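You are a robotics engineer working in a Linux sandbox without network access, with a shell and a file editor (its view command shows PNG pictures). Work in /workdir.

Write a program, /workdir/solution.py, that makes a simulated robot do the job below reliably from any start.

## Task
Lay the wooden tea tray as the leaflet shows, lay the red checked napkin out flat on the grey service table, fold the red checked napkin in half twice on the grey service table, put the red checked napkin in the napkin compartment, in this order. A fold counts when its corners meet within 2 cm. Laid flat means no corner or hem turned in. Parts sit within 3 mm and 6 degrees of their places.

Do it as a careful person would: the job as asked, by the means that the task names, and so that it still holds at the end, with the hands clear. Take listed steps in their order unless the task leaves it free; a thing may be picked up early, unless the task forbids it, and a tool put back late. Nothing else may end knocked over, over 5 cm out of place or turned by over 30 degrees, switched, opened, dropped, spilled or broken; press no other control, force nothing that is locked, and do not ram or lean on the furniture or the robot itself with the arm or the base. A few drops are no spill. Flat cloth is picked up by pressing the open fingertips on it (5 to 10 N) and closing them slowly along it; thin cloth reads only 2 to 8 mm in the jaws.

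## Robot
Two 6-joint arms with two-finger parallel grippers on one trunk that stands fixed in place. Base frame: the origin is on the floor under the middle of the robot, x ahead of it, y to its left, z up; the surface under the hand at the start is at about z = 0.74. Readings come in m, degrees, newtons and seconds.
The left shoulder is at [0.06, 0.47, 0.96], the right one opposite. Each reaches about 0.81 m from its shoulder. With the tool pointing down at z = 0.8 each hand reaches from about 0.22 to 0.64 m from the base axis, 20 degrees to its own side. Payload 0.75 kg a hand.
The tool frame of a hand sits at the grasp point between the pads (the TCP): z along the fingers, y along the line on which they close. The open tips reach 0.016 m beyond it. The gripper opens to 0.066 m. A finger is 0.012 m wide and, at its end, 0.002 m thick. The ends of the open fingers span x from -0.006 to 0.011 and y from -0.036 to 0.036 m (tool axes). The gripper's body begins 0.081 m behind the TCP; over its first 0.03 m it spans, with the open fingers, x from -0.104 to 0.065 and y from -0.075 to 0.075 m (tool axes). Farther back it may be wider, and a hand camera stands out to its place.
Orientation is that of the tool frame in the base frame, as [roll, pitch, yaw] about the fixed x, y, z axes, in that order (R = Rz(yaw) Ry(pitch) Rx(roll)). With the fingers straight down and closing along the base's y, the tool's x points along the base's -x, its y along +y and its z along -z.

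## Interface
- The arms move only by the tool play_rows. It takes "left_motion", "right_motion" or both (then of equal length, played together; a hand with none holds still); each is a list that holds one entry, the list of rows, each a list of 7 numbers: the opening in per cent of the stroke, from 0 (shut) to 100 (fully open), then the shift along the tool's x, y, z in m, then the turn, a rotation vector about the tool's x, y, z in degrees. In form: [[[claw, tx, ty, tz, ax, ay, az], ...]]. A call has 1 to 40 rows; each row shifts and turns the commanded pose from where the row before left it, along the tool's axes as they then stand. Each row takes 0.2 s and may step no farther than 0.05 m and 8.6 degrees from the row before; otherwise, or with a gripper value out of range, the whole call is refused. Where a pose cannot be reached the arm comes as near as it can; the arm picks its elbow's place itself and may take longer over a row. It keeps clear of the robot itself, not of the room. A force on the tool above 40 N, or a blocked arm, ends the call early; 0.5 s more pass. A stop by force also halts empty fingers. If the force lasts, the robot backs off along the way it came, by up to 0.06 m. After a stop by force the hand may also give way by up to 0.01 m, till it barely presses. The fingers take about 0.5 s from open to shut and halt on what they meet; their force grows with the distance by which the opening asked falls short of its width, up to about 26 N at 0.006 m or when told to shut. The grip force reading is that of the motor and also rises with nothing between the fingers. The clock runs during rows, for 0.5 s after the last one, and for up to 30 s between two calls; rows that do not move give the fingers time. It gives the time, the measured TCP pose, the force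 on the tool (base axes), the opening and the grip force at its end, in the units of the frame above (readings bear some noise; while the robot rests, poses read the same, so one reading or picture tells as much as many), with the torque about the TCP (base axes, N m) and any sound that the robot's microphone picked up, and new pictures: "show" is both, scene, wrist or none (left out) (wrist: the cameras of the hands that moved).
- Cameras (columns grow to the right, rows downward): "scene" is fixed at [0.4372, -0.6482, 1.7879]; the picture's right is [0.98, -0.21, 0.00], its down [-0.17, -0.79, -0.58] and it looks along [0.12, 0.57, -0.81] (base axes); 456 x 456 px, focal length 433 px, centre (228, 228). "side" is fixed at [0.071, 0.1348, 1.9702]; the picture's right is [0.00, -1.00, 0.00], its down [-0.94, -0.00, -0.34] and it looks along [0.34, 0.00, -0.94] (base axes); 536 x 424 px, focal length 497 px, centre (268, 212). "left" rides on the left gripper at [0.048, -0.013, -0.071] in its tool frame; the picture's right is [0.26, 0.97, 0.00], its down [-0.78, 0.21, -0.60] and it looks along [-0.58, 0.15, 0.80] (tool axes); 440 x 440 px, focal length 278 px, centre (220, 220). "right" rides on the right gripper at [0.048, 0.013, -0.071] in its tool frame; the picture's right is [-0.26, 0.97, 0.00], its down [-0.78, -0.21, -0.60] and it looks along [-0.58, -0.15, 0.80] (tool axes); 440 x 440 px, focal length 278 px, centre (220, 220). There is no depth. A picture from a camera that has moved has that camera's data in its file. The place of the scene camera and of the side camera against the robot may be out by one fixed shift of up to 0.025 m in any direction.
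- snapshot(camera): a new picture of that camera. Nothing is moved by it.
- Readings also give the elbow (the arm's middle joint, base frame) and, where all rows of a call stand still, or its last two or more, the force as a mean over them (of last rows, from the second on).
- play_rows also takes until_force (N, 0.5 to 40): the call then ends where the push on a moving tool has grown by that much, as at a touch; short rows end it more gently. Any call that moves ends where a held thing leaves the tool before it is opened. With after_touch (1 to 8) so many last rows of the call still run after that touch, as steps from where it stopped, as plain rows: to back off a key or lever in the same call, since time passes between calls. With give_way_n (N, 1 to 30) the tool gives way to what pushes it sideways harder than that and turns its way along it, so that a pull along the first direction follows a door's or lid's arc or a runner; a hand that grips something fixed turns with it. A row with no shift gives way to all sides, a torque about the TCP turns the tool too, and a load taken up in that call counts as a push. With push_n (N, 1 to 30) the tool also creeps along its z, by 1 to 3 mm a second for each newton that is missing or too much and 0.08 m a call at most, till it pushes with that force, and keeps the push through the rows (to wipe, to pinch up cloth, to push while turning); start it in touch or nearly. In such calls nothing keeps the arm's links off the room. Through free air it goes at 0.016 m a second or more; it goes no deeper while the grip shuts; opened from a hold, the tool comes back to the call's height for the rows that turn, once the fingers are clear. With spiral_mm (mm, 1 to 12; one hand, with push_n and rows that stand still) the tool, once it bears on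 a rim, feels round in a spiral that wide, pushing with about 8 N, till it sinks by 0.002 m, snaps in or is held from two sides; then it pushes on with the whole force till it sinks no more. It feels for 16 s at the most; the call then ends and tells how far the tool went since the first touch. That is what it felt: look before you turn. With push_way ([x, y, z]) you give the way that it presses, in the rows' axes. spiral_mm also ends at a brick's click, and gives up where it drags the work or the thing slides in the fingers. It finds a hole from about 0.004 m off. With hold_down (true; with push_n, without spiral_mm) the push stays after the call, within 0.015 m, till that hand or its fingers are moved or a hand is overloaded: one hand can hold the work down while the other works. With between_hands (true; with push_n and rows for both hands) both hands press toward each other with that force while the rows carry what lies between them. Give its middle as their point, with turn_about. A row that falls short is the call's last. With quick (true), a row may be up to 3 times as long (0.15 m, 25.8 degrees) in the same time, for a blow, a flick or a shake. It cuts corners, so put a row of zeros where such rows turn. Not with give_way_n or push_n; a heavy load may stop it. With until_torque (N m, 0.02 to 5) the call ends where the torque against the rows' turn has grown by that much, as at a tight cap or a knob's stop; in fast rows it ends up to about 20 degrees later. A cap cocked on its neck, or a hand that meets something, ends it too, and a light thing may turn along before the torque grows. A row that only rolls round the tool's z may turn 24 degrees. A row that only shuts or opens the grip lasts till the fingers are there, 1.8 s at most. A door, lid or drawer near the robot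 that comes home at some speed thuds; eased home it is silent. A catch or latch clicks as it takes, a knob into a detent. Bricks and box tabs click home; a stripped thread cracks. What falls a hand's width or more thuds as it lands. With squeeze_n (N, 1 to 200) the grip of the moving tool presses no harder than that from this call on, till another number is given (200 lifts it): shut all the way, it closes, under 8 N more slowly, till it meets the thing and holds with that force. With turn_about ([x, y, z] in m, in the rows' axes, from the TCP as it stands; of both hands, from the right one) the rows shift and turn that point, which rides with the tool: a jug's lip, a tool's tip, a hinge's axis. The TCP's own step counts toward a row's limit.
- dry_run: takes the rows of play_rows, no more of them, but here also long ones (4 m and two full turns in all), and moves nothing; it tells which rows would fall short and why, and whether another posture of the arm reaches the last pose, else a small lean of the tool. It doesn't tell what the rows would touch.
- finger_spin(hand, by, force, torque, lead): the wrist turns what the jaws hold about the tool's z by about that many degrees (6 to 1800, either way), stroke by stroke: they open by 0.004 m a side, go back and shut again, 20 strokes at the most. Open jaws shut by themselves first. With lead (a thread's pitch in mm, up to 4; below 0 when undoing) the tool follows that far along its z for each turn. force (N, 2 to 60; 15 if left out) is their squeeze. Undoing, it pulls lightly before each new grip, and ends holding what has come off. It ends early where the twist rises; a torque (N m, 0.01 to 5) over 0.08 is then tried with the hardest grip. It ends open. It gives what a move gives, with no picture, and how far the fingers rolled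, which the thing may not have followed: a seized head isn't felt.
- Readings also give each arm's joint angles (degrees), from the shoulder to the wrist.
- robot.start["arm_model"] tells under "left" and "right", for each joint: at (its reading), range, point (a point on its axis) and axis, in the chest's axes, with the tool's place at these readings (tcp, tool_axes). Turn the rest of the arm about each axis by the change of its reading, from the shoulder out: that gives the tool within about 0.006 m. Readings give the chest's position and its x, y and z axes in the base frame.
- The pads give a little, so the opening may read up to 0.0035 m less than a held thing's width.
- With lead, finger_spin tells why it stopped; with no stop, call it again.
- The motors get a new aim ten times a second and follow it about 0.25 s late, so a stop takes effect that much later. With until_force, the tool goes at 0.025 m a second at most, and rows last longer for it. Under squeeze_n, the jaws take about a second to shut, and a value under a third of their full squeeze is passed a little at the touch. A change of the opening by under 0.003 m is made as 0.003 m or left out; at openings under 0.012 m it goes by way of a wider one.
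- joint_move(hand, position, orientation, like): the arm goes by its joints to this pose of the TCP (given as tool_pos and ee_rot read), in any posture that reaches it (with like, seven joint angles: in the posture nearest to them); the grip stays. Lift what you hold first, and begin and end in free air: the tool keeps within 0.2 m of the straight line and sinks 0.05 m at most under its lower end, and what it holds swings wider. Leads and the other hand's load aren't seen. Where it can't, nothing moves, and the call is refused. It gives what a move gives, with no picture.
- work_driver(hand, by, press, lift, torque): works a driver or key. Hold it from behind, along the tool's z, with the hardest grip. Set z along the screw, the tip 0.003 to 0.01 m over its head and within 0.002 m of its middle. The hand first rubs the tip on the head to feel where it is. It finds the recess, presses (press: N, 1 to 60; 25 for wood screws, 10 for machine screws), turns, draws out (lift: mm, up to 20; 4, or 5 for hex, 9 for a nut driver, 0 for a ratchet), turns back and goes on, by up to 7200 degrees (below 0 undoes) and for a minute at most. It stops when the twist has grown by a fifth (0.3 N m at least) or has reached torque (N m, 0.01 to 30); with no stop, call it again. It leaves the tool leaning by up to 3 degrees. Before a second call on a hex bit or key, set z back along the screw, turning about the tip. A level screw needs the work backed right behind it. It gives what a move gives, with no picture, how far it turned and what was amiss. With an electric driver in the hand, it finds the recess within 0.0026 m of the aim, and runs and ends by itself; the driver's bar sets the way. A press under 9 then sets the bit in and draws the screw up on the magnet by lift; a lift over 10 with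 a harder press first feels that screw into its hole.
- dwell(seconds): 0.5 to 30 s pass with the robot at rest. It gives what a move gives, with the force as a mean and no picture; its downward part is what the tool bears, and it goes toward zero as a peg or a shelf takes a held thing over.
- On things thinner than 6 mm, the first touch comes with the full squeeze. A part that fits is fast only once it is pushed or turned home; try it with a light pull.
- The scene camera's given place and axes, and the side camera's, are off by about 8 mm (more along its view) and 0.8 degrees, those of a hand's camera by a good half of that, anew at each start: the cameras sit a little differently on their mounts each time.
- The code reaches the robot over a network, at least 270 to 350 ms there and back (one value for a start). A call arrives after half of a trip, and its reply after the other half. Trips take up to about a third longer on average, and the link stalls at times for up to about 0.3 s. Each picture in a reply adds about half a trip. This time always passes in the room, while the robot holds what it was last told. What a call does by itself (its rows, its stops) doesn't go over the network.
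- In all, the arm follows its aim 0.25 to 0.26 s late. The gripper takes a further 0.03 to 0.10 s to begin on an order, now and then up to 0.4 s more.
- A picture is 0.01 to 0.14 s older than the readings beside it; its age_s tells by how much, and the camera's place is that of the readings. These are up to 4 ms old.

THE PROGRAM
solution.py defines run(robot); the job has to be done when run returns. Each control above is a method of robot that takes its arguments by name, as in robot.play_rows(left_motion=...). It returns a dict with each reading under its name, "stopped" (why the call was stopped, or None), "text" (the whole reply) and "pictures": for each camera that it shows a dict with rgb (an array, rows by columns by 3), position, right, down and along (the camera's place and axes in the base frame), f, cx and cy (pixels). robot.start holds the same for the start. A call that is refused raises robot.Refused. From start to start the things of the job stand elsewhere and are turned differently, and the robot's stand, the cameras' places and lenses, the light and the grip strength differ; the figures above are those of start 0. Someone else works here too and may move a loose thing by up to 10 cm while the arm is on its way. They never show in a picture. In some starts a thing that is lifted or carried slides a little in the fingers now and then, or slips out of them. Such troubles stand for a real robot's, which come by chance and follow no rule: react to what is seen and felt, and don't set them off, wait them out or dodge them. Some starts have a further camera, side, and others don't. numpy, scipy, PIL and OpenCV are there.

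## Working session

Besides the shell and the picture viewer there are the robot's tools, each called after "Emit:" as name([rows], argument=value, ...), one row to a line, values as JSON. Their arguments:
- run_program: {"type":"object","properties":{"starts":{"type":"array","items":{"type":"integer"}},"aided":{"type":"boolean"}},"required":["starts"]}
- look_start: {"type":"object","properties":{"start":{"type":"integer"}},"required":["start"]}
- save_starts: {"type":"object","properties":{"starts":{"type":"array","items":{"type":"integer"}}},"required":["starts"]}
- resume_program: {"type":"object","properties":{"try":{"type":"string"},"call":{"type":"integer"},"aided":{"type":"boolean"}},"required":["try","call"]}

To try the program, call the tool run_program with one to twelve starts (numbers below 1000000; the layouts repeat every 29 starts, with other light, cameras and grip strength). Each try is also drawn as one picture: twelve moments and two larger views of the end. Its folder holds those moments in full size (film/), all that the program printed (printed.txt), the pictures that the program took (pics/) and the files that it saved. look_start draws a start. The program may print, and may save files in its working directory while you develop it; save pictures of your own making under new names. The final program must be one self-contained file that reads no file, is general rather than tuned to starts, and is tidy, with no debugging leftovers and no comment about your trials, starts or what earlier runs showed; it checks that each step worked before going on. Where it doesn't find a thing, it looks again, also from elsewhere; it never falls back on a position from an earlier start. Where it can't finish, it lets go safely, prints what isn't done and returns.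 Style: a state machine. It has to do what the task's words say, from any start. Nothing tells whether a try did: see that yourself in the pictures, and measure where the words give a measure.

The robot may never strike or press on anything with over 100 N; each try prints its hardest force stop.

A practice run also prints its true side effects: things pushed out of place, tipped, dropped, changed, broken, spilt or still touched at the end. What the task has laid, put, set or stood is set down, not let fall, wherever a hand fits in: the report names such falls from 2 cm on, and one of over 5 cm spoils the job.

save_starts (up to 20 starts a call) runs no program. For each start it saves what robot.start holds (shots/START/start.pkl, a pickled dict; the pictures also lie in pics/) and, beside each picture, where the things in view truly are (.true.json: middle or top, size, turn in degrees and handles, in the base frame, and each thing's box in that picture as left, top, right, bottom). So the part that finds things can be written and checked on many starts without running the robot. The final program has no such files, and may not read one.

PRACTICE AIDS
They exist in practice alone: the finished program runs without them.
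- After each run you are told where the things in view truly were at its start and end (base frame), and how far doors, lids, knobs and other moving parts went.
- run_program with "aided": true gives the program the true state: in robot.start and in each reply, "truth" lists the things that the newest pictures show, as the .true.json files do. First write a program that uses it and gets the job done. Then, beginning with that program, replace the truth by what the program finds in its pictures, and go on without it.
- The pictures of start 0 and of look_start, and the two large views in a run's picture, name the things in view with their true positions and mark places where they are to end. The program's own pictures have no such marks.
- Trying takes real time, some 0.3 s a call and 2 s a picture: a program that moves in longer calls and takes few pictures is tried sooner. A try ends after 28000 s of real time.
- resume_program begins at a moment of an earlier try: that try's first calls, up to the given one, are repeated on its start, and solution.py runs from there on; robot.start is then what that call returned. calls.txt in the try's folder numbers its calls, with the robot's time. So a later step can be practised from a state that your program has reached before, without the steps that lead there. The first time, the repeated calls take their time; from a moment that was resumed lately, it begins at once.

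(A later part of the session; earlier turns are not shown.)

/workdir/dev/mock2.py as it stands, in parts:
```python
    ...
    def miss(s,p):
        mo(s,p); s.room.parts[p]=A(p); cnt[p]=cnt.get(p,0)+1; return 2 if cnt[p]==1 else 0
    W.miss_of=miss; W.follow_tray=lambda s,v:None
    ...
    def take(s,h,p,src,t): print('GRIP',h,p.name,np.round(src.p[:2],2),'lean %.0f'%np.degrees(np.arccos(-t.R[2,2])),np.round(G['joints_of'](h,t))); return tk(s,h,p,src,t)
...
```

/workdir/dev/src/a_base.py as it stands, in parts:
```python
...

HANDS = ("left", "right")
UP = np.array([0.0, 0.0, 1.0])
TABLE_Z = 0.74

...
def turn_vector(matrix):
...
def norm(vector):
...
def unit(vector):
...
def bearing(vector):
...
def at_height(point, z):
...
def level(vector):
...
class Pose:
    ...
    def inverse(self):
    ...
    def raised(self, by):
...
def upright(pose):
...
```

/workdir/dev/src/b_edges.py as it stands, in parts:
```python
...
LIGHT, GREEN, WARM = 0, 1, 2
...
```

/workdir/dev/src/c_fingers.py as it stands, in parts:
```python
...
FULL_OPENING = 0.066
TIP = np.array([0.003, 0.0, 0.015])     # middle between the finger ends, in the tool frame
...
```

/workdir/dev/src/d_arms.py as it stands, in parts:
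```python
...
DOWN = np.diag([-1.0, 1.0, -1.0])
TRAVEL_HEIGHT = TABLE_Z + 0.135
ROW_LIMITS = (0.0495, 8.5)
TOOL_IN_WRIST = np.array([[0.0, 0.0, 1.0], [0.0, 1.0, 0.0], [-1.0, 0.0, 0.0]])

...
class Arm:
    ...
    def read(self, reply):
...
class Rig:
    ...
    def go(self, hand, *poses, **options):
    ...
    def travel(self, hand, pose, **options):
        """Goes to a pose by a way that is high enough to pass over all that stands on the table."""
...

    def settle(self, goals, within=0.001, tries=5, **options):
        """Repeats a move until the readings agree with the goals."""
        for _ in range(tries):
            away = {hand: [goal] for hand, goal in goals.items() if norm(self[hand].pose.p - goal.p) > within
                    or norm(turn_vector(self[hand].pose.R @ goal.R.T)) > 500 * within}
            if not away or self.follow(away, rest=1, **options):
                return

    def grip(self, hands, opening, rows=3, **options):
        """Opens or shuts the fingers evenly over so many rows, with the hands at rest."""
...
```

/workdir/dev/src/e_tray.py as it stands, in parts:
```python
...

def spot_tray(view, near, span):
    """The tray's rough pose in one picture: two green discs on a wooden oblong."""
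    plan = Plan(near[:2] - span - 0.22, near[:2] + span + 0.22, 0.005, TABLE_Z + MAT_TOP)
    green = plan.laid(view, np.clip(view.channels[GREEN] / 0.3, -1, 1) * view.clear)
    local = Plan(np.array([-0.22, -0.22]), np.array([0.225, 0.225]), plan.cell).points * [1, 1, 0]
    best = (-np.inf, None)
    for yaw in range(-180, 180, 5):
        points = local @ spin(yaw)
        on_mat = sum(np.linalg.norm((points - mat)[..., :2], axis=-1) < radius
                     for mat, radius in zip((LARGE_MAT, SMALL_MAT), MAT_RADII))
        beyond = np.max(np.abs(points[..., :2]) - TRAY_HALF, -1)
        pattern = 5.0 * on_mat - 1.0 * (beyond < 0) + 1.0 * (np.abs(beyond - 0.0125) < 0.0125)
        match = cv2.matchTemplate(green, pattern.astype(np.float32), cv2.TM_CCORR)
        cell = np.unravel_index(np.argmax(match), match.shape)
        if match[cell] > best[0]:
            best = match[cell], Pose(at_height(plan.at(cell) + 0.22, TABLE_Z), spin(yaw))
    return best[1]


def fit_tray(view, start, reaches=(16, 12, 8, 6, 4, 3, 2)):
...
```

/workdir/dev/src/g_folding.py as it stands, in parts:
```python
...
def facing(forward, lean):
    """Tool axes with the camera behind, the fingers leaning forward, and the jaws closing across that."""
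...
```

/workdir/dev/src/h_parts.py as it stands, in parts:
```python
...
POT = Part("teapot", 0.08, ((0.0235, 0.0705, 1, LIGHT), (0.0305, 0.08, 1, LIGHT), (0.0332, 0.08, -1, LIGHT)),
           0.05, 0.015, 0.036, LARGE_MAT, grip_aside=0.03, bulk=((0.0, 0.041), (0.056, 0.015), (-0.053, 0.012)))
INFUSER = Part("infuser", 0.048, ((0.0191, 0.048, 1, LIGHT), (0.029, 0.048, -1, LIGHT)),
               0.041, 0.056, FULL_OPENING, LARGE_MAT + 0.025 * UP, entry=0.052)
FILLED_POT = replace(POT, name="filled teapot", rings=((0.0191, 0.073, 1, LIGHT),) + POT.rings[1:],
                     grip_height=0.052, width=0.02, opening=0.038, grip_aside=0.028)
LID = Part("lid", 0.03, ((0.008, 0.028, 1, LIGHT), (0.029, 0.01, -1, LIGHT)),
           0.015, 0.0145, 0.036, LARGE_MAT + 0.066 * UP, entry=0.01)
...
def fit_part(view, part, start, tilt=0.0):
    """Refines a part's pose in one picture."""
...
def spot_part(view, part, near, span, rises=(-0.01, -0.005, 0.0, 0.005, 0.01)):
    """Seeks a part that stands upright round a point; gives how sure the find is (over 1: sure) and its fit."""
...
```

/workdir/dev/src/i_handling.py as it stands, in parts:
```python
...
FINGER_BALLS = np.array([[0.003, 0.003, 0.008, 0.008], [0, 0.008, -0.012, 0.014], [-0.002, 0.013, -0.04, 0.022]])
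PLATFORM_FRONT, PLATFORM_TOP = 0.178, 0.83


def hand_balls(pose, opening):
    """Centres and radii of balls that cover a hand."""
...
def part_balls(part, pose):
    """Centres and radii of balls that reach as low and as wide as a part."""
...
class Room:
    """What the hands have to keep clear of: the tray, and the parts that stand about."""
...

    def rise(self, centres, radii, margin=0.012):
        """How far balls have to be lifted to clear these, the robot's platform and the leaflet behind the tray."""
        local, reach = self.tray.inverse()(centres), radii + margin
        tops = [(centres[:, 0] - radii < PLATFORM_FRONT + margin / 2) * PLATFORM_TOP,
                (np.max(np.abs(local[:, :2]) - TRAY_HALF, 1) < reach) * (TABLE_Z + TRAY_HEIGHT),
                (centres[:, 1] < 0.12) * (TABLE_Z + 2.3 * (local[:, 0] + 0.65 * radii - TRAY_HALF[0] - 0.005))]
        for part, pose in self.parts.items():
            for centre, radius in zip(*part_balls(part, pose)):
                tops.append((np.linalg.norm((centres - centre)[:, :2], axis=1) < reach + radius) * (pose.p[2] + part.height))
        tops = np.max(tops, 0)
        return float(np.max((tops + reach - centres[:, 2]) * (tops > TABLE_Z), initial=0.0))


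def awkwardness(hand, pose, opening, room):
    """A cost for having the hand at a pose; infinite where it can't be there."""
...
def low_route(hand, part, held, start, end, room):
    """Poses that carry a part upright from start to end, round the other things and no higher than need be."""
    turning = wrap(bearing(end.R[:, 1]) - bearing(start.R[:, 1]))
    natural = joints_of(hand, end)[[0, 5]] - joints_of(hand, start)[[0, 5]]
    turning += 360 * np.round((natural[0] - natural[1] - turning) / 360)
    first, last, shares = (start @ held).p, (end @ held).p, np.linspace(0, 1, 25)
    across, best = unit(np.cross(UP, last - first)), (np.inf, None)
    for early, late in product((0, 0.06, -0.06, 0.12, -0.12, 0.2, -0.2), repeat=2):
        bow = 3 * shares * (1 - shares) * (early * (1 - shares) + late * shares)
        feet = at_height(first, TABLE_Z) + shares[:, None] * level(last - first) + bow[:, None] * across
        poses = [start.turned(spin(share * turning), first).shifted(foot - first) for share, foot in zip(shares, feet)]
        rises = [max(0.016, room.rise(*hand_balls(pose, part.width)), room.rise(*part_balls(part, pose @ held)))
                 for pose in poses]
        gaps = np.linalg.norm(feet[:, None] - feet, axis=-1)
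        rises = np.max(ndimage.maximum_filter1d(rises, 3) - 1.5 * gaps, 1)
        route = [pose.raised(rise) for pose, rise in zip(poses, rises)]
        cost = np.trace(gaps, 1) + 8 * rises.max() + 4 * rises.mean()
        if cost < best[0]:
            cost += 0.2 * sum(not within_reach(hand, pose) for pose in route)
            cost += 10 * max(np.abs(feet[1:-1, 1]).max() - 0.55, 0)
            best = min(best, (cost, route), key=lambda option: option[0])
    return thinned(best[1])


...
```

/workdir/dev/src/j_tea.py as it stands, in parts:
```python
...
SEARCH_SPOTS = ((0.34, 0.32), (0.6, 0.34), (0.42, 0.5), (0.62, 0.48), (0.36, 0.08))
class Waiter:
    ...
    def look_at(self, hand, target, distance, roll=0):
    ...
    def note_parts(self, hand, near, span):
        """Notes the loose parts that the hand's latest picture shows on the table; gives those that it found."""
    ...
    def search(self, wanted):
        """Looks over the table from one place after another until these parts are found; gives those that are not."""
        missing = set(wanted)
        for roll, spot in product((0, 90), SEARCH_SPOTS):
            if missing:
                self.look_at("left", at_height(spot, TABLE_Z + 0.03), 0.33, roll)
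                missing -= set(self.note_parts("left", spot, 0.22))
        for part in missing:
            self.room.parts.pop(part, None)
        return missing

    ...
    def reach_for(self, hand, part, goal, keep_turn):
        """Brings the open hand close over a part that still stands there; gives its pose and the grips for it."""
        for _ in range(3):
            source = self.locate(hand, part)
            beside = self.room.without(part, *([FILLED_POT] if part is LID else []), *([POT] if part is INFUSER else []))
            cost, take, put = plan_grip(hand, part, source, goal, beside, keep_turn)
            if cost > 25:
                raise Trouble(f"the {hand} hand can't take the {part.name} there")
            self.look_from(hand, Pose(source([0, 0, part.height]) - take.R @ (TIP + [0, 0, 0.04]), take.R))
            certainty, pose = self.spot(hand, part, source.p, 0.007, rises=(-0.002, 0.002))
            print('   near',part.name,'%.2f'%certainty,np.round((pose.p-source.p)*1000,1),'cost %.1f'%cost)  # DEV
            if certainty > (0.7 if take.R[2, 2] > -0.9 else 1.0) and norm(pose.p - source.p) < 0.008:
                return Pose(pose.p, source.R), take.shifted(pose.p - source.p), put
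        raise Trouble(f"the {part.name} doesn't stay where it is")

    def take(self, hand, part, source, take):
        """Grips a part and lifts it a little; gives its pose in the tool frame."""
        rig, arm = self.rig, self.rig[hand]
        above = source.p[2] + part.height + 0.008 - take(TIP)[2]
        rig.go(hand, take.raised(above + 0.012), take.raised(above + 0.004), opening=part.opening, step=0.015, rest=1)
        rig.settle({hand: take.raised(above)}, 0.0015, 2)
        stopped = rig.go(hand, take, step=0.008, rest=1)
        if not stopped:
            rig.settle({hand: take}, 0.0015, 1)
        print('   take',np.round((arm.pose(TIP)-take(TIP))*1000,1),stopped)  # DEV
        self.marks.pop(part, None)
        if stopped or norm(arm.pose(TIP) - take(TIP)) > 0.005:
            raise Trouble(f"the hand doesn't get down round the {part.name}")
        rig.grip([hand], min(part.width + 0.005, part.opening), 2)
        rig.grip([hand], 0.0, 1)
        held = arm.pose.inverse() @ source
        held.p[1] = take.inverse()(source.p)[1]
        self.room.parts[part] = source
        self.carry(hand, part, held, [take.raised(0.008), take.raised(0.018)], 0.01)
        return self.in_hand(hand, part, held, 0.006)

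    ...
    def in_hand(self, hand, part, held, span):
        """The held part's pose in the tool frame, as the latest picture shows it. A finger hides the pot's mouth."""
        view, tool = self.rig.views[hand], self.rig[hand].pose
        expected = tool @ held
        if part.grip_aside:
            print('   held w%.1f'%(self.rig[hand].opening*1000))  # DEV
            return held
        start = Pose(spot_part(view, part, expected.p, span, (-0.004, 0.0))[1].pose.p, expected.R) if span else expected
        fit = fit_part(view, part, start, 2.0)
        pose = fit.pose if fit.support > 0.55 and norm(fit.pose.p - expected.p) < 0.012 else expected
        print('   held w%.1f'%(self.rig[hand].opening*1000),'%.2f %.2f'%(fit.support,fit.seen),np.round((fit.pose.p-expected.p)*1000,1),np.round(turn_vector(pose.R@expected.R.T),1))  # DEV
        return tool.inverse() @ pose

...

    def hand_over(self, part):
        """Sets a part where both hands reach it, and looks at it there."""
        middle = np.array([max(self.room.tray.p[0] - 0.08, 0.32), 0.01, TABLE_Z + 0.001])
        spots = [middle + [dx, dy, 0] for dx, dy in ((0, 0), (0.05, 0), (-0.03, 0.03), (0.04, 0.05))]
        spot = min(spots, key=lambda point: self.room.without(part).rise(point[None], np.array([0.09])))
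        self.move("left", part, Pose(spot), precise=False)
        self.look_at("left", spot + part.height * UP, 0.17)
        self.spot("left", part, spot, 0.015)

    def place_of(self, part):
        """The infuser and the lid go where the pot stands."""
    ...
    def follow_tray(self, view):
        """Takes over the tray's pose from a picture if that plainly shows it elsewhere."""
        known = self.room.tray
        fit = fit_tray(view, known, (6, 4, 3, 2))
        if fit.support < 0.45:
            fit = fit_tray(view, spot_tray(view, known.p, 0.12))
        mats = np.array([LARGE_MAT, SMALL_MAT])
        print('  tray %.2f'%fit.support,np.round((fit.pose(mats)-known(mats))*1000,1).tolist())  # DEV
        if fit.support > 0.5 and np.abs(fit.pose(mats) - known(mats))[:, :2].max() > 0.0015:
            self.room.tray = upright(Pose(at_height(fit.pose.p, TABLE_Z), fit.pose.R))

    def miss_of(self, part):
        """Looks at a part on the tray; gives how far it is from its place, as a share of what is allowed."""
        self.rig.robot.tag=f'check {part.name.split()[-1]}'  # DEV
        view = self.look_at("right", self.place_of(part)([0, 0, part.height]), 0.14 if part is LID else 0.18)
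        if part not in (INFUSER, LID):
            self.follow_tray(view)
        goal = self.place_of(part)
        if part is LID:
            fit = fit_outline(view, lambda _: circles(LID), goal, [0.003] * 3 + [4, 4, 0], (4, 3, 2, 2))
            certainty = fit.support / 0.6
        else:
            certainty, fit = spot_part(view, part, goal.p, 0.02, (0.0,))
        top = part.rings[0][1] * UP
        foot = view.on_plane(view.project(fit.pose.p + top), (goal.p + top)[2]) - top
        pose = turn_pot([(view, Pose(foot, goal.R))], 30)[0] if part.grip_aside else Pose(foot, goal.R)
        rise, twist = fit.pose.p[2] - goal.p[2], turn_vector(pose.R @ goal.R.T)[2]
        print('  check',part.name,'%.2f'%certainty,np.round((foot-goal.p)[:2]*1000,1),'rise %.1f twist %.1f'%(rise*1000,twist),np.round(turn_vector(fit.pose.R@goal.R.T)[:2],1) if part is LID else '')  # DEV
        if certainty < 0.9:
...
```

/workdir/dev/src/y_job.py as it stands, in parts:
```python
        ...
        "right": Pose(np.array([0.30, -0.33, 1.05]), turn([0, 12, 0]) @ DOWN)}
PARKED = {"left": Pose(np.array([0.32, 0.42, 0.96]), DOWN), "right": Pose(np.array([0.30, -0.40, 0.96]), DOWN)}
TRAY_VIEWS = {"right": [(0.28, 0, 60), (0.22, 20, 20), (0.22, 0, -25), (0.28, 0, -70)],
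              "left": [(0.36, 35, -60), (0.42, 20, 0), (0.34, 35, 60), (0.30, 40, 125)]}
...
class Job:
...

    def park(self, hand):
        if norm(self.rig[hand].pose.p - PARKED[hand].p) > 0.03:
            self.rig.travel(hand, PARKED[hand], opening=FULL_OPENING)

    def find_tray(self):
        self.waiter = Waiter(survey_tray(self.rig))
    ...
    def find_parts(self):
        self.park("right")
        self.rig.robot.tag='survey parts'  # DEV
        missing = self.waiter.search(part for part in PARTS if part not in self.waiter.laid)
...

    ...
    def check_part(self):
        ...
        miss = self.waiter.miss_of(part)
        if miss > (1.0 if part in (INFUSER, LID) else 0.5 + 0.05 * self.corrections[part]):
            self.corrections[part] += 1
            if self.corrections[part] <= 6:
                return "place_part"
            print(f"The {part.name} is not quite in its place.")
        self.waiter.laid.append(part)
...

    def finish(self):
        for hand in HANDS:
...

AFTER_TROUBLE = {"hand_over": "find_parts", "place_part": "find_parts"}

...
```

```bash
cd /workdir/dev; python3 - <<'EOF'
import re
def sub(f,a,b,n=1):
    s=open(f).read(); assert s.count(a)>=1,(f,a); open(f,'w').write(s.replace(a,b) if n==0 else s.replace(a,b,n))
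f='src/i_handling.py'
sub(f,'''    def rise(self, centres, radii, margin=0.012):
        """How far balls have to be lifted to clear these, the robot's platform and the leaflet behind the tray."""''','''    def rise(self, centres, radii, margin=0.012, extra=0.0):
        """How far balls have to be lifted to clear these, the robot's platform and the leaflet behind the tray."""''')
sub(f,"np.max((tops + reach - centres[:, 2])","np.max((tops + reach + extra - centres[:, 2])")
sub(f,'''        rises = [max(0.016, room.rise(*hand_balls(pose, part.width)), room.rise(*part_balls(part, pose @ held)))
                 for pose in poses]''','''        rises = [max(CARRY_HEIGHT, room.rise(*hand_balls(pose, part.width)),
                     room.rise(*part_balls(part, pose @ held), extra=CARRY_HEIGHT - 0.012)) for pose in poses]''')
sub(f,"- 1.5 * gaps, 1)","- 0.9 * gaps, 1)")
sub(f,"PLATFORM_FRONT, PLATFORM_TOP = 0.178, 0.83\n","PLATFORM_FRONT, PLATFORM_TOP = 0.178, 0.83\nCARRY_HEIGHT = 0.025        # enough for a part that slides in the fingers, and no fall to speak of\n")
f='src/h_parts.py'
sub(f,'''FILLED_POT = replace(POT, name="filled teapot", rings=((0.0191, 0.073, 1, LIGHT),) + POT.rings[1:],
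                     grip_height=0.052, width=0.02, opening=0.038, grip_aside=0.028)''','''FILLED_POT = replace(POT, name="filled teapot", rings=((0.0191, 0.073, 1, LIGHT),) + POT.rings[1:])''')
f='src/j_tea.py'
sub(f,"if stopped or norm(arm.pose(TIP) - take(TIP)) > 0.005:","if stopped or norm((arm.pose(TIP) - take(TIP)) * [1, 1, 0.5 if part is POT else 1]) > 0.0055:")
sub(f,'''        start = Pose(spot_part(view, part, expected.p, span, (-0.004, 0.0))[1].pose.p, expected.R) if span else expected
        fit = fit_part(view, part, start, 2.0)
        pose = fit.pose if fit.support > 0.55 and norm(fit.pose.p - expected.p) < 0.012 else expected
''','''        for rises in ((-0.004, 0.0), (-0.02, -0.016, -0.012, -0.008)):
            fit = fit_part(view, part, Pose(spot_part(view, part, expected.p, span, rises)[1].pose.p, expected.R), 2.0)
            if fit.support > 0.7:
                break
        pose = fit.pose if fit.support > 0.7 else expected
''')
sub(f,'''    def hand_over(self, part):''','''    def nudge(self, point, way, stroke):
        """Pushes with one finger of the right hand, by closing the jaws, until its end has come along a way to a point."""
        rig, width = self.rig, 0.02
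        options = [facing(bearing(way) + side, lean) for lean in (0, 12, -12) for side in (90, -90)]
        pose = min((Pose(point + width / 2 * way - axes @ TIP, axes) for axes in options),
                   key=lambda tried: awkwardness("right", tried, width, Room(self.room.tray, {})) + 50 * tried.R[2, 2] % 50)
        rig.travel("right", pose.raised(0.03), opening=width + 2 * stroke + 0.008)
        rig.go("right", pose.raised(0.012), pose.raised(0.003), step=0.008, rest=1)
        rig.settle({"right": pose}, 0.0008, 3)
        rig.grip(["right"], width, 2)
        print('   nudge',np.round((rig['right'].pose(TIP)-pose(TIP))*1000,1),np.round(way,2),rig['right'].opening)  # DEV
        rig.grip(["right"], width + 0.01, 1)
        rig.go("right", pose.raised(0.03), step=0.012)

    def nudge_pot(self, part):
        """Turns the pot by its handle or shifts it by its collar, whichever is farther off."""
        pose, goal = self.room.parts[part], self.place_of(part)
        twist, shift = turn_vector(goal.R @ pose.R.T)[2], level(goal.p - pose.p)
        self.rig.robot.tag='nudge'  # DEV
        if abs(twist) / 6 > norm(shift) / 0.003:
            turned, way = Pose(pose.p, goal.R), np.sign(twist) * goal.R[:, 1]
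            self.nudge(turned([0.057, 0, 0.052]) - 0.005 * way, way, min(0.001 * abs(twist), 0.018))
        else:
            stroke, way = min(norm(shift), 0.012), unit(shift)
            self.nudge(pose.p + (stroke - POT.rings[2][0]) * way + 0.0755 * UP, way, stroke)

    def hand_over(self, part):''')
sub(f,'''        known = self.room.tray
        fit = fit_tray(view, known, (6, 4, 3, 2))
        if fit.support < 0.45:
            fit = fit_tray(view, spot_tray(view, known.p, 0.12))
''','''        known = self.room.tray
        fit = fit_tray(view, known, (6, 4, 3, 2))
        if fit.support < 0.45:
            view = self.look_at("right", known([0.03, 0, 0.01]), 0.33)
            guesses = [known, spot_tray(view, known.p, 0.13, bearing(known.R[:, 0]) + np.arange(-40, 41, 4))]
            fit = max((fit_tray(view, guess) for guess in guesses), key=lambda tried: tried.support)
''')
sub(f,'''        if fit.support > 0.5 and np.abs(fit.pose(mats) - known(mats))[:, :2].max() > 0.0015:
            self.room.tray = upright(Pose(at_height(fit.pose.p, TABLE_Z), fit.pose.R))
''','''        if fit.support > 0.5 and np.abs(fit.pose(mats) - known(mats))[:, :2].max() > 0.0015:
            self.room.tray = upright(Pose(at_height(fit.pose.p, TABLE_Z), fit.pose.R))
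            for part in set(self.laid) & set(self.room.parts):
                self.room.parts[part] = self.room.tray @ known.inverse() @ self.room.parts[part]
        return norm(self.room.tray(mats) - known(mats)) > 0.01
''')
sub(f,'"""Takes over the tray\'s pose from a picture if that plainly shows it elsewhere."""','"""Takes over the tray\'s pose if a picture plainly shows it elsewhere; tells whether that is far off."""')
sub(f,'''        view = self.look_at("right", self.place_of(part)([0, 0, part.height]), 0.14 if part is LID else 0.18)
        if part not in (INFUSER, LID):
            self.follow_tray(view)
''','''        for _ in range(3):
            view = self.look_at("right", self.place_of(part)([0, 0, part.height]), 0.14 if part is LID else 0.18)
            if part in (INFUSER, LID) or not self.follow_tray(view):
                break
''')
sub(f,'''        for roll, spot in product((0, 90), SEARCH_SPOTS):
            if missing:
                self.look_at("left", at_height(spot, TABLE_Z + 0.03), 0.33, roll)
                missing -= set(self.note_parts("left", spot, 0.22))
''','''        spots = [("left", spot) for spot in SEARCH_SPOTS] + [("right", self.room.tray([0.05, 0.05, 0]))]
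        for roll, (hand, spot) in product((0, 90), spots):
            if missing:
                self.park(*set(HANDS) - {hand})
                self.look_at(hand, at_height(spot, TABLE_Z + 0.03), 0.33, roll)
                missing -= set(self.note_parts(hand, spot, 0.22))
''')
sub(f,"self.park(*set(HANDS) - {hand})","self.rig.park(OTHER[hand])")
f='src/e_tray.py'
sub(f,"def spot_tray(view, near, span):","def spot_tray(view, near, span, yaws=range(-180, 180, 5)):")
sub(f,"    for yaw in range(-180, 180, 5):\n        points = local","    for yaw in yaws:\n        points = local")
f='src/a_base.py'
sub(f,'HANDS = ("left", "right")\n','HANDS = ("left", "right")\nOTHER = dict(zip(HANDS, reversed(HANDS)))\n')
f='src/d_arms.py'
sub(f,"TRAVEL_HEIGHT = TABLE_Z + 0.135\n",'TRAVEL_HEIGHT = TABLE_Z + 0.135\nPARKED = {"left": Pose(np.array([0.32, 0.42, 0.96]), DOWN), "right": Pose(np.array([0.30, -0.40, 0.96]), DOWN)}\n')
sub(f,'''    def settle(self, goals''','''    def park(self, hand):
        if norm(self[hand].pose.p - PARKED[hand].p) > 0.03:
            self.travel(hand, PARKED[hand], opening=FULL_OPENING)

    def settle(self, goals''')
f='src/y_job.py'
sub(f,'PARKED = {"left": Pose(np.array([0.32, 0.42, 0.96]), DOWN), "right": Pose(np.array([0.30, -0.40, 0.96]), DOWN)}\n','')
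sub(f,'''    def park(self, hand):
        if norm(self.rig[hand].pose.p - PARKED[hand].p) > 0.03:
            self.rig.travel(hand, PARKED[hand], opening=FULL_OPENING)

''','')
sub(f,'''        self.park("right")
        self.rig.robot.tag='survey parts\'''','''        self.rig.robot.tag='survey parts\'''')
sub(f,"self.park(","self.rig.park(",0)
sub(f,'''            if self.corrections[part] <= 6:
                return "place_part"
''','''            if self.corrections[part] <= 8:
                return "nudge_pot" if part is FILLED_POT or (part is POT and miss < 3.5) else "place_part"
''')
sub(f,"0.5 + 0.05 * self.corrections[part]","0.5 + 0.04 * self.corrections[part]")
sub(f,'''    def finish(self):''','''    def nudge_pot(self):
        self.waiter.nudge_pot(self.part)
        return "check_part"

    def finish(self):''')
sub(f,'"place_part": "find_parts"}','"place_part": "find_parts", "nudge_pot": "check_part"}')
sub('src/j_tea.py'," + 50 * tried.R[2, 2] % 50)"," + 100 * tried.R[2, 2])")
EOF
sed -i 's/"right", tried, width, Room(self.room.tray, {})) + 100 \* tried.R\[2, 2\])/"right", tried, width, Room(self.room.tray, {})) + 100 * tried.R[2, 2])/' src/j_tea.py; grep -n "100 \* tried" src/j_tea.py
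sed -i 's/mo(s,p); s.room.parts\[p\]=A(p)/mo(s,p); s.room.parts[p]=A(p).shifted(np.array([.002,-.003,0]))/' mock2.py
python3 build.py dev; timeout 500 python3 mock2.py 3 ; grep -v "low\|near\|take \[" /tmp/mock/out3.txt | head -40
```

```text
176:                   key=lambda tried: awkwardness("right", tried, width, Room(self.room.tray, {})) + 100 * tried.R[2, 2])
1487 lines
recal 0 9 | real 6
start 3 calls 188 time 325.9999999999997 cpu 6
STATE find_tray t 0 n 0
STATE find_parts t 0 n 0
STATE next_part t 5 n 2
STATE hand_over t 5 n 2
GRIP left teapot [0.76 0.45] lean 41 [ -2.  16.  33. -10.  33.   1.]
ROUTE left teapot 9 zmax 0.025 unreach 0
   set [ 0. -0. -2.] [-0.2 -0.6 -0.6]
STATE place_part t 34 n 15
GRIP right teapot [0.41 0.01] lean 10 [54. 21. 34.  9. 72.  2.]
ROUTE right teapot 7 zmax 0.051 unreach 0
   set [ 0.1 -0.2  5. ] [ 0.4 -0.4 -0.3]
STATE check_part t 64 n 31
  check teapot 2.00 [0. 0.] rise 0.0 twist 0.0 
STATE nudge_pot t 68 n 32
   nudge [-0. -0.  0.] [-0.55  0.83  0.  ] 0.019999999999999997
STATE check_part t 76 n 38
  check teapot 2.00 [0. 0.] rise 0.0 twist 0.0 
STATE next_part t 78 n 39
STATE hand_over t 78 n 39
GRIP left infuser [0.44 0.35] lean 5 [-18.  54. 102.  -0.  37.   3.]
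ROUTE left infuser 3 zmax 0.025 unreach 0
   set [-0.4 -0.3 -2. ] [-0.2 -0.6 -0.6]
STATE place_part t 103 n 53
GRIP right infuser [0.41 0.01] lean 10 [54. 26. 45. -1. 61.  5.]
ROUTE right infuser 10 zmax 0.113 unreach 0
   set [ 0. -0. 18.] [ 0.4 -0.4 -0.3]
STATE check_part t 135 n 70
  check infuser 2.00 [0. 0.] rise 0.0 twist 0.0 
STATE place_part t 136 n 71
GRIP right infuser [ 0.59 -0.34] lean 0 [13. 31. 47. -0. 73.  3.]
   set [-0.   0.1 18. ] [ 0.4 -0.4 -0.3]
STATE check_part t 157 n 86
  check infuser 2.00 [0. 0.] rise 0.0 twist 0.0 
STATE next_part t 158 n 87
STATE check_part t 158 n 87
  check filled teapot 2.00 [0. 0.] rise 0.0 twist 0.0 
STATE nudge_pot t 160 n 88
   nudge [-0.   0.1  0. ] [-0.55  0.83  0.  ] 0.019999999999999997
STATE check_part t 168 n 94
  check filled teapot 2.00 [0. 0.] rise 0.0 twist 0.0 
```

Emit:
run_program(starts=[177,192,179,188,182,189,202,175,178,194,180,183], aided=true)

```text
start 177: the program ran to its end; ended at 339 s after 155 calls; force stops 0; side effects: none; picture: runs/022_start177/film.png
truly, at the start (base frame, m): small steel teapot middle [0.762, 0.454, 0.78], turned 132.0 degrees; tea infuser middle [0.436, 0.349, 0.764], turned -46.0 degrees; teapot lid middle [0.539, 0.218, 0.755], turned -156.0 degrees; clay cup middle [0.579, 0.334, 0.771], turned -178.0 degrees; red checked napkin middle [0.46, 0.023, 0.74], its own corners [[0.298, 0.195, 0.741], [0.291, -0.128, 0.741], [0.613, -0.142, 0.741], [0.621, 0.181, 0.741]], 100% lying open; grey service table top [0.62, 0.04, 0.74], turned -90.0 degrees; napkin compartment top [0.419, -0.305, 0.746], turned -90.0 degrees; wooden tea tray middle [0.488, -0.305, 0.753], turned -90.0 degrees
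truly, at the end (base frame, m): small steel teapot middle [0.591, -0.343, 0.788], turned -92.0 degrees; tea infuser middle [0.591, -0.341, 0.797], turned -112.0 degrees; teapot lid middle [0.592, -0.34, 0.829], turned 146.0 degrees; clay cup middle [0.59, -0.231, 0.779], turned 152.0 degrees; red checked napkin middle [0.46, 0.023, 0.74], its own corners [[0.298, 0.195, 0.741], [0.291, -0.128, 0.741], [0.613, -0.142, 0.741], [0.621, 0.181, 0.741]], 100% lying open; grey service table top [0.62, 0.04, 0.74], turned -90.0 degrees; napkin compartment top [0.419, -0.305, 0.746], turned -90.0 degrees; wooden tea tray middle [0.488, -0.305, 0.753], turned -90.0 degrees
recal 27 9 | real 569

start 192: the program ran to its end; ended at 666 s after 225 calls; force stops 0; side effects: none; picture: runs/022_start192/film.png
truly, at the start (base frame, m): small steel teapot middle [0.497, 0.481, 0.78], turned 83.0 degrees; tea infuser middle [0.475, 0.278, 0.764], turned 87.0 degrees; teapot lid middle [0.439, 0.614, 0.755], turned -130.0 degrees; clay cup middle [0.295, 0.311, 0.771], turned -60.0 degrees; red checked napkin middle [0.394, 0.062, 0.74], its own corners [[0.315, 0.284, 0.741], [0.189, -0.007, 0.715], [0.465, -0.132, 0.771], [0.604, 0.142, 0.741]], 100% lying open; grey service table top [0.57, 0.09, 0.74], turned -90.0 degrees; napkin compartment top [0.369, -0.255, 0.746], turned -90.0 degrees; wooden tea tray middle [0.438, -0.255, 0.753], turned -90.0 degrees
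truly, at the end (base frame, m): small steel teapot middle [0.56, -0.296, 0.788], turned -98.0 degrees; tea infuser middle [0.555, -0.292, 0.831], turned 2.0 degrees; teapot lid middle [0.439, 0.614, 0.755], turned -130.0 degrees; clay cup middle [0.295, 0.311, 0.771], turned -60.0 degrees; red checked napkin middle [0.394, 0.062, 0.74], its own corners [[0.315, 0.284, 0.741], [0.189, -0.007, 0.715], [0.465, -0.132, 0.771], [0.604, 0.142, 0.741]], 100% lying open; grey service table top [0.57, 0.09, 0.74], turned -90.0 degrees; napkin compartment top [0.369, -0.255, 0.746], turned -90.0 degrees; wooden tea tray middle [0.438, -0.255, 0.753], turned -90.0 degrees
recal 16 4 | real 974

start 179: the program ran to its end; ended at 431 s after 205 calls; force stops 0; side effects: none; picture: runs/022_start179/film.png
truly, at the start (base frame, m): small steel teapot middle [0.539, 0.492, 0.78], turned -147.0 degrees; tea infuser middle [0.452, 0.294, 0.764], turned 158.0 degrees; teapot lid middle [0.654, 0.266, 0.755], turned 89.0 degrees; clay cup middle [0.313, 0.293, 0.771], turned 84.0 degrees; red checked napkin middle [0.437, 0.047, 0.741], its own corners [[0.22, 0.139, 0.741], [0.346, -0.134, 0.779], [0.644, -0.043, 0.741], [0.521, 0.255, 0.741]], 100% lying open; grey service table top [0.57, 0.09, 0.74], turned -90.0 degrees; napkin compartment top [0.369, -0.255, 0.746], turned -90.0 degrees; wooden tea tray middle [0.438, -0.255, 0.753], turned -90.0 degrees
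truly, at the end (base frame, m): small steel teapot middle [0.541, -0.294, 0.788], turned -88.0 degrees; tea infuser middle [0.541, -0.291, 0.797], turned 96.0 degrees; teapot lid middle [0.541, -0.291, 0.829], turned 8.0 degrees; clay cup middle [0.542, -0.181, 0.779], turned 38.0 degrees; red checked napkin middle [0.437, 0.047, 0.741], its own corners [[0.22, 0.139, 0.741], [0.346, -0.134, 0.779], [0.644, -0.043, 0.741], [0.521, 0.255, 0.741]], 100% lying open; grey service table top [0.57, 0.09, 0.74], turned -90.0 degrees; napkin compartment top [0.369, -0.255, 0.746], turned -90.0 degrees; wooden tea tray middle [0.438, -0.255, 0.753], turned -90.0 degrees
recal 29 10 | real 691

start 188: the program ran to its end; ended at 442 s after 219 calls; force stops 0; side effects: none; picture: runs/022_start188/film.png
truly, at the start (base frame, m): small steel teapot middle [0.459, 0.448, 0.78], turned -82.0 degrees; tea infuser middle [0.294, 0.391, 0.764], turned 102.0 degrees; teapot lid middle [0.433, 0.311, 0.755], turned 35.0 degrees; clay cup middle [0.323, 0.486, 0.771], turned -23.0 degrees; red checked napkin middle [0.386, 0.087, 0.74], its own corners [[0.193, 0.219, 0.729], [0.252, -0.097, 0.741], [0.57, -0.041, 0.741], [0.509, 0.276, 0.741]], 100% lying open; grey service table top [0.57, 0.09, 0.74], turned -90.0 degrees; napkin compartment top [0.369, -0.255, 0.746], turned -90.0 degrees; wooden tea tray middle [0.438, -0.255, 0.753], turned -90.0 degrees
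truly, at the end (base frame, m): small steel teapot middle [0.54, -0.294, 0.788], turned -87.0 degrees; tea infuser middle [0.54, -0.292, 0.797], turned 21.0 degrees; teapot lid middle [0.54, -0.291, 0.829], turned -44.0 degrees; clay cup middle [0.54, -0.182, 0.779], turned -103.0 degrees; red checked napkin middle [0.386, 0.087, 0.74], its own corners [[0.193, 0.219, 0.729], [0.252, -0.097, 0.741], [0.57, -0.041, 0.741], [0.509, 0.276, 0.741]], 100% lying open; grey service table top [0.57, 0.09, 0.74], turned -90.0 degrees; napkin compartment top [0.369, -0.255, 0.746], turned -90.0 degrees; wooden tea tray middle [0.438, -0.255, 0.753], turned -90.0 degrees
recal 31 10 | real 716

start 182: the program ran to its end; ended at 385 s after 186 calls; force stops 0; side effects: none; picture: runs/022_start182/film.png
truly, at the start (base frame, m): small steel teapot middle [0.56, 0.443, 0.78], turned 32.0 degrees; tea infuser middle [0.292, 0.388, 0.764], turned -69.0 degrees; teapot lid middle [0.387, 0.442, 0.755], turned -68.0 degrees; clay cup middle [0.42, 0.318, 0.771], turned -158.0 degrees; red checked napkin middle [0.433, 0.08, 0.741], its own corners [[0.254, 0.235, 0.741], [0.279, -0.087, 0.741], [0.601, -0.069, 0.744], [0.576, 0.253, 0.741]], 100% lying open; grey service table top [0.52, 0.04, 0.74], turned -90.0 degrees; napkin compartment top [0.319, -0.305, 0.746], turned -90.0 degrees; wooden tea tray middle [0.388, -0.305, 0.753], turned -90.0 degrees
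truly, at the end (base frame, m): small steel teapot middle [0.49, -0.343, 0.788], turned -92.0 degrees; tea infuser middle [0.49, -0.341, 0.797], turned -147.0 degrees; teapot lid middle [0.491, -0.341, 0.829], turned -128.0 degrees; clay cup middle [0.489, -0.231, 0.779], turned 165.0 degrees; red checked napkin middle [0.433, 0.08, 0.741], its own corners [[0.254, 0.235, 0.741], [0.279, -0.087, 0.741], [0.601, -0.069, 0.744], [0.576, 0.253, 0.741]], 100% lying open; grey service table top [0.52, 0.04, 0.74], turned -90.0 degrees; napkin compartment top [0.319, -0.305, 0.746], turned -90.0 degrees; wooden tea tray middle [0.388, -0.305, 0.753], turned -90.0 degrees
recal 30 10 | real 635

start 189: the program ran to its end; ended at 398 s after 178 calls; force stops 0; side effects: none; picture: runs/022_start189/film.png
truly, at the start (base frame, m): small steel teapot middle [0.591, 0.38, 0.78], turned -140.0 degrees; tea infuser middle [0.345, 0.328, 0.764], turned -103.0 degrees; teapot lid middle [0.457, 0.404, 0.755], turned -177.0 degrees; clay cup middle [0.439, 0.546, 0.771], turned 44.0 degrees; red checked napkin middle [0.467, 0.069, 0.74], its own corners [[0.267, 0.196, 0.741], [0.339, -0.119, 0.741], [0.655, -0.053, 0.746], [0.583, 0.262, 0.741]], 100% lying open; grey service table top [0.57, 0.09, 0.74], turned -90.0 degrees; napkin compartment top [0.369, -0.255, 0.746], turned -90.0 degrees; wooden tea tray middle [0.438, -0.255, 0.753], turned -90.0 degrees
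truly, at the end (base frame, m): small steel teapot middle [0.541, -0.293, 0.788], turned -93.0 degrees; tea infuser middle [0.541, -0.291, 0.797], turned -174.0 degrees; teapot lid middle [0.542, -0.291, 0.829], turned 92.0 degrees; clay cup middle [0.54, -0.181, 0.779], turned 25.0 degrees; red checked napkin middle [0.467, 0.069, 0.74], its own corners [[0.267, 0.196, 0.741], [0.339, -0.119, 0.741], [0.655, -0.053, 0.746], [0.583, 0.262, 0.741]], 100% lying open; grey service table top [0.57, 0.09, 0.74], turned -90.0 degrees; napkin compartment top [0.369, -0.255, 0.746], turned -90.0 degrees; wooden tea tray middle [0.438, -0.255, 0.753], turned -90.0 degrees
recal 31 10 | real 657

start 202: the program ran to its end; ended at 411 s after 191 calls; force stops 0; side effects: none; picture: runs/022_start202/film.png
truly, at the start (base frame, m): small steel teapot middle [0.592, 0.358, 0.78], turned -107.0 degrees; tea infuser middle [0.626, 0.217, 0.764], turned 9.0 degrees; teapot lid middle [0.415, 0.261, 0.755], turned -173.0 degrees; clay cup middle [0.378, 0.404, 0.771], turned 146.0 degrees; red checked napkin middle [0.478, 0.005, 0.74], its own corners [[0.278, 0.13, 0.741], [0.352, -0.184, 0.746], [0.668, -0.116, 0.741], [0.594, 0.198, 0.741]], 100% lying open; grey service table top [0.62, 0.04, 0.74], turned -90.0 degrees; napkin compartment top [0.419, -0.305, 0.746], turned -90.0 degrees
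truly, at the end (base frame, m): small steel teapot middle [0.591, -0.344, 0.788], turned -90.0 degrees; tea infuser middle [0.593, -0.341, 0.797], turned -62.0 degrees; teapot lid middle [0.592, -0.342, 0.829], turned 126.0 degrees; clay cup middle [0.591, -0.231, 0.779], turned 114.0 degrees; red checked napkin middle [0.478, 0.005, 0.74], its own corners [[0.278, 0.13, 0.741], [0.352, -0.184, 0.746], [0.668, -0.116, 0.741], [0.594, 0.198, 0.741]], 100% lying open; grey service table top [0.62, 0.04, 0.74], turned -90.0 degrees; napkin compartment top [0.419, -0.305, 0.746], turned -90.0 degrees; wooden tea tray middle [0.488, -0.305, 0.753], turned -90.0 degrees
recal 28 9 | real 662

start 175: the program ran to its end; ended at 560 s after 190 calls; force stops 0; side effects: none; picture: runs/022_start175/film.png
truly, at the start (base frame, m): small steel teapot middle [0.582, 0.383, 0.78], turned -118.0 degrees; tea infuser middle [0.389, 0.274, 0.764], turned -2.0 degrees; teapot lid middle [0.504, 0.215, 0.755], turned 153.0 degrees; clay cup middle [0.333, 0.457, 0.771], turned 33.0 degrees; red checked napkin middle [0.413, 0.005, 0.74], its own corners [[0.242, 0.167, 0.741], [0.253, -0.156, 0.741], [0.576, -0.151, 0.741], [0.565, 0.172, 0.741]], 100% lying open; grey service table top [0.57, 0.04, 0.74], turned -90.0 degrees; napkin compartment top [0.369, -0.305, 0.746], turned -90.0 degrees; wooden tea tray middle [0.438, -0.305, 0.753], turned -90.0 degrees
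truly, at the end (base frame, m): small steel teapot middle [0.54, -0.343, 0.788], turned -90.0 degrees; tea infuser middle [0.345, -0.003, 0.77], turned -17.0 degrees; teapot lid middle [0.504, 0.215, 0.755], turned 153.0 degrees; clay cup middle [0.333, 0.457, 0.771], turned 33.0 degrees; red checked napkin middle [0.413, 0.005, 0.74], its own corners [[0.242, 0.167, 0.741], [0.253, -0.156, 0.741], [0.576, -0.151, 0.741], [0.565, 0.172, 0.741]], 100% lying open; grey service table top [0.57, 0.04, 0.74], turned -90.0 degrees; napkin compartment top [0.369, -0.305, 0.746], turned -90.0 degrees; wooden tea tray middle [0.438, -0.305, 0.753], turned -90.0 degrees
recal 16 4 | real 841

start 178: the program ran to its end; ended at 406 s after 194 calls; force stops 0; side effects: none; picture: runs/022_start178/film.png
truly, at the start (base frame, m): small steel teapot middle [0.674, 0.226, 0.78], turned 164.0 degrees; tea infuser middle [0.432, 0.202, 0.764], turned 110.0 degrees; teapot lid middle [0.311, 0.279, 0.755], turned -58.0 degrees; clay cup middle [0.292, 0.39, 0.771], turned -156.0 degrees; red checked napkin middle [0.374, 0.016, 0.74], its own corners [[0.199, 0.174, 0.741], [0.218, -0.148, 0.741], [0.541, -0.136, 0.741], [0.522, 0.187, 0.741]], 100% lying open; grey service table top [0.52, 0.04, 0.74], turned -90.0 degrees; napkin compartment top [0.319, -0.305, 0.746], turned -90.0 degrees; wooden tea tray middle [0.388, -0.305, 0.753], turned -90.0 degrees; tea tray leaflet middle [0.714, -0.095, 0.873], turned -101.0 degrees
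truly, at the end (base frame, m): small steel teapot middle [0.492, -0.343, 0.788], turned -88.0 degrees; tea infuser middle [0.492, -0.339, 0.797], turned 34.0 degrees; teapot lid middle [0.492, -0.34, 0.829], turned -119.0 degrees; clay cup middle [0.491, -0.23, 0.779], turned 144.0 degrees; red checked napkin middle [0.374, 0.016, 0.74], its own corners [[0.199, 0.174, 0.741], [0.218, -0.148, 0.741], [0.541, -0.136, 0.741], [0.522, 0.187, 0.741]], 100% lying open; grey service table top [0.52, 0.04, 0.74], turned -90.0 degrees; napkin compartment top [0.319, -0.305, 0.746], turned -90.0 degrees; wooden tea tray middle [0.388, -0.305, 0.753], turned -90.0 degrees
recal 30 10 | real 675

start 194: the program ran to its end; ended at 354 s after 167 calls; force stops 0; side effects: none; picture: runs/022_start194/film.png
truly, at the start (base frame, m): small steel teapot middle [0.459, 0.215, 0.78], turned 3.0 degrees; tea infuser middle [0.386, 0.431, 0.764], turned -5.0 degrees; teapot lid middle [0.298, 0.382, 0.755], turned -87.0 degrees; clay cup middle [0.388, 0.331, 0.771], turned 57.0 degrees; red checked napkin middle [0.396, 0.002, 0.74], its own corners [[0.203, 0.14, 0.741], [0.258, -0.179, 0.741], [0.578, -0.131, 0.741], [0.523, 0.188, 0.741]], 100% lying open; grey service table top [0.52, 0.04, 0.74], turned -90.0 degrees; napkin compartment top [0.319, -0.305, 0.746], turned -90.0 degrees; wooden tea tray middle [0.388, -0.305, 0.753], turned -90.0 degrees
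truly, at the end (base frame, m): small steel teapot middle [0.49, -0.343, 0.788], turned -89.0 degrees; tea infuser middle [0.491, -0.34, 0.797], turned -96.0 degrees; teapot lid middle [0.49, -0.341, 0.829], turned -167.0 degrees; clay cup middle [0.49, -0.231, 0.779], turned -3.0 degrees; red checked napkin middle [0.396, 0.002, 0.74], its own corners [[0.203, 0.14, 0.741], [0.258, -0.178, 0.741], [0.578, -0.131, 0.741], [0.523, 0.188, 0.741]], 100% lying open; grey service table top [0.52, 0.04, 0.74], turned -90.0 degrees; napkin compartment top [0.319, -0.305, 0.746], turned -90.0 degrees; wooden tea tray middle [0.388, -0.305, 0.753], turned -90.0 degrees
recal 29 9 | real 606

start 180: the program ran to its end; ended at 839 s after 347 calls; force stops 0; side effects: none; picture: runs/022_start180/film.png
truly, at the start (base frame, m): small steel teapot middle [0.632, 0.411, 0.78], turned -107.0 degrees; tea infuser middle [0.369, 0.424, 0.764], turned -143.0 degrees; teapot lid middle [0.504, 0.427, 0.755], turned -7.0 degrees; clay cup middle [0.445, 0.268, 0.771], turned -31.0 degrees; red checked napkin middle [0.382, 0.054, 0.74], its own corners [[0.22, 0.226, 0.741], [0.213, -0.097, 0.74], [0.536, -0.111, 0.741], [0.543, 0.212, 0.741]], 100% lying open; grey service table top [0.57, 0.09, 0.74], turned -90.0 degrees; napkin compartment top [0.369, -0.255, 0.746], turned -90.0 degrees; wooden tea tray middle [0.438, -0.255, 0.753], turned -90.0 degrees
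truly, at the end (base frame, m): small steel teapot middle [0.555, -0.297, 0.78], turned -62.0 degrees; tea infuser middle [0.555, -0.294, 0.789], turned 142.0 degrees; teapot lid middle [0.504, 0.427, 0.755], turned -7.0 degrees; clay cup middle [0.445, 0.268, 0.771], turned -31.0 degrees; red checked napkin middle [0.382, 0.054, 0.74], its own corners [[0.22, 0.226, 0.741], [0.213, -0.097, 0.74], [0.536, -0.111, 0.741], [0.543, 0.212, 0.741]], 100% lying open; grey service table top [0.57, 0.09, 0.74], turned -90.0 degrees; napkin compartment top [0.438, -0.453, 0.746], turned -101.0 degrees; wooden tea tray middle [0.505, -0.466, 0.753], turned -101.0 degrees
recal 19 5 | real 1259

start 183: the program ran to its end; ended at 407 s after 199 calls; force stops 0; side effects: none; picture: runs/022_start183/film.png
truly, at the start (base frame, m): small steel teapot middle [0.533, 0.534, 0.78], turned -125.0 degrees; tea infuser middle [0.425, 0.307, 0.764], turned 35.0 degrees; teapot lid middle [0.285, 0.337, 0.755], turned 0.0 degrees; clay cup middle [0.36, 0.516, 0.771], turned 153.0 degrees; red checked napkin middle [0.439, 0.065, 0.74], its own corners [[0.236, 0.186, 0.741], [0.317, -0.126, 0.741], [0.631, -0.052, 0.741], [0.55, 0.261, 0.741]], 100% lying open; grey service table top [0.57, 0.09, 0.74], turned -90.0 degrees; napkin compartment top [0.369, -0.255, 0.746], turned -90.0 degrees; wooden tea tray middle [0.438, -0.255, 0.753], turned -90.0 degrees
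truly, at the end (base frame, m): small steel teapot middle [0.541, -0.293, 0.788], turned -91.0 degrees; tea infuser middle [0.541, -0.29, 0.797], turned -54.0 degrees; teapot lid middle [0.54, -0.289, 0.829], turned -67.0 degrees; clay cup middle [0.541, -0.181, 0.779], turned 71.0 degrees; red checked napkin middle [0.439, 0.065, 0.74], its own corners [[0.236, 0.186, 0.741], [0.317, -0.126, 0.741], [0.631, -0.052, 0.741], [0.55, 0.261, 0.741]], 100% lying open; grey service table top [0.57, 0.09, 0.74], turned -90.0 degrees; napkin compartment top [0.369, -0.255, 0.746], turned -90.0 degrees; wooden tea tray middle [0.438, -0.255, 0.753], turned -90.0 degrees
recal 29 9 | real 639
```

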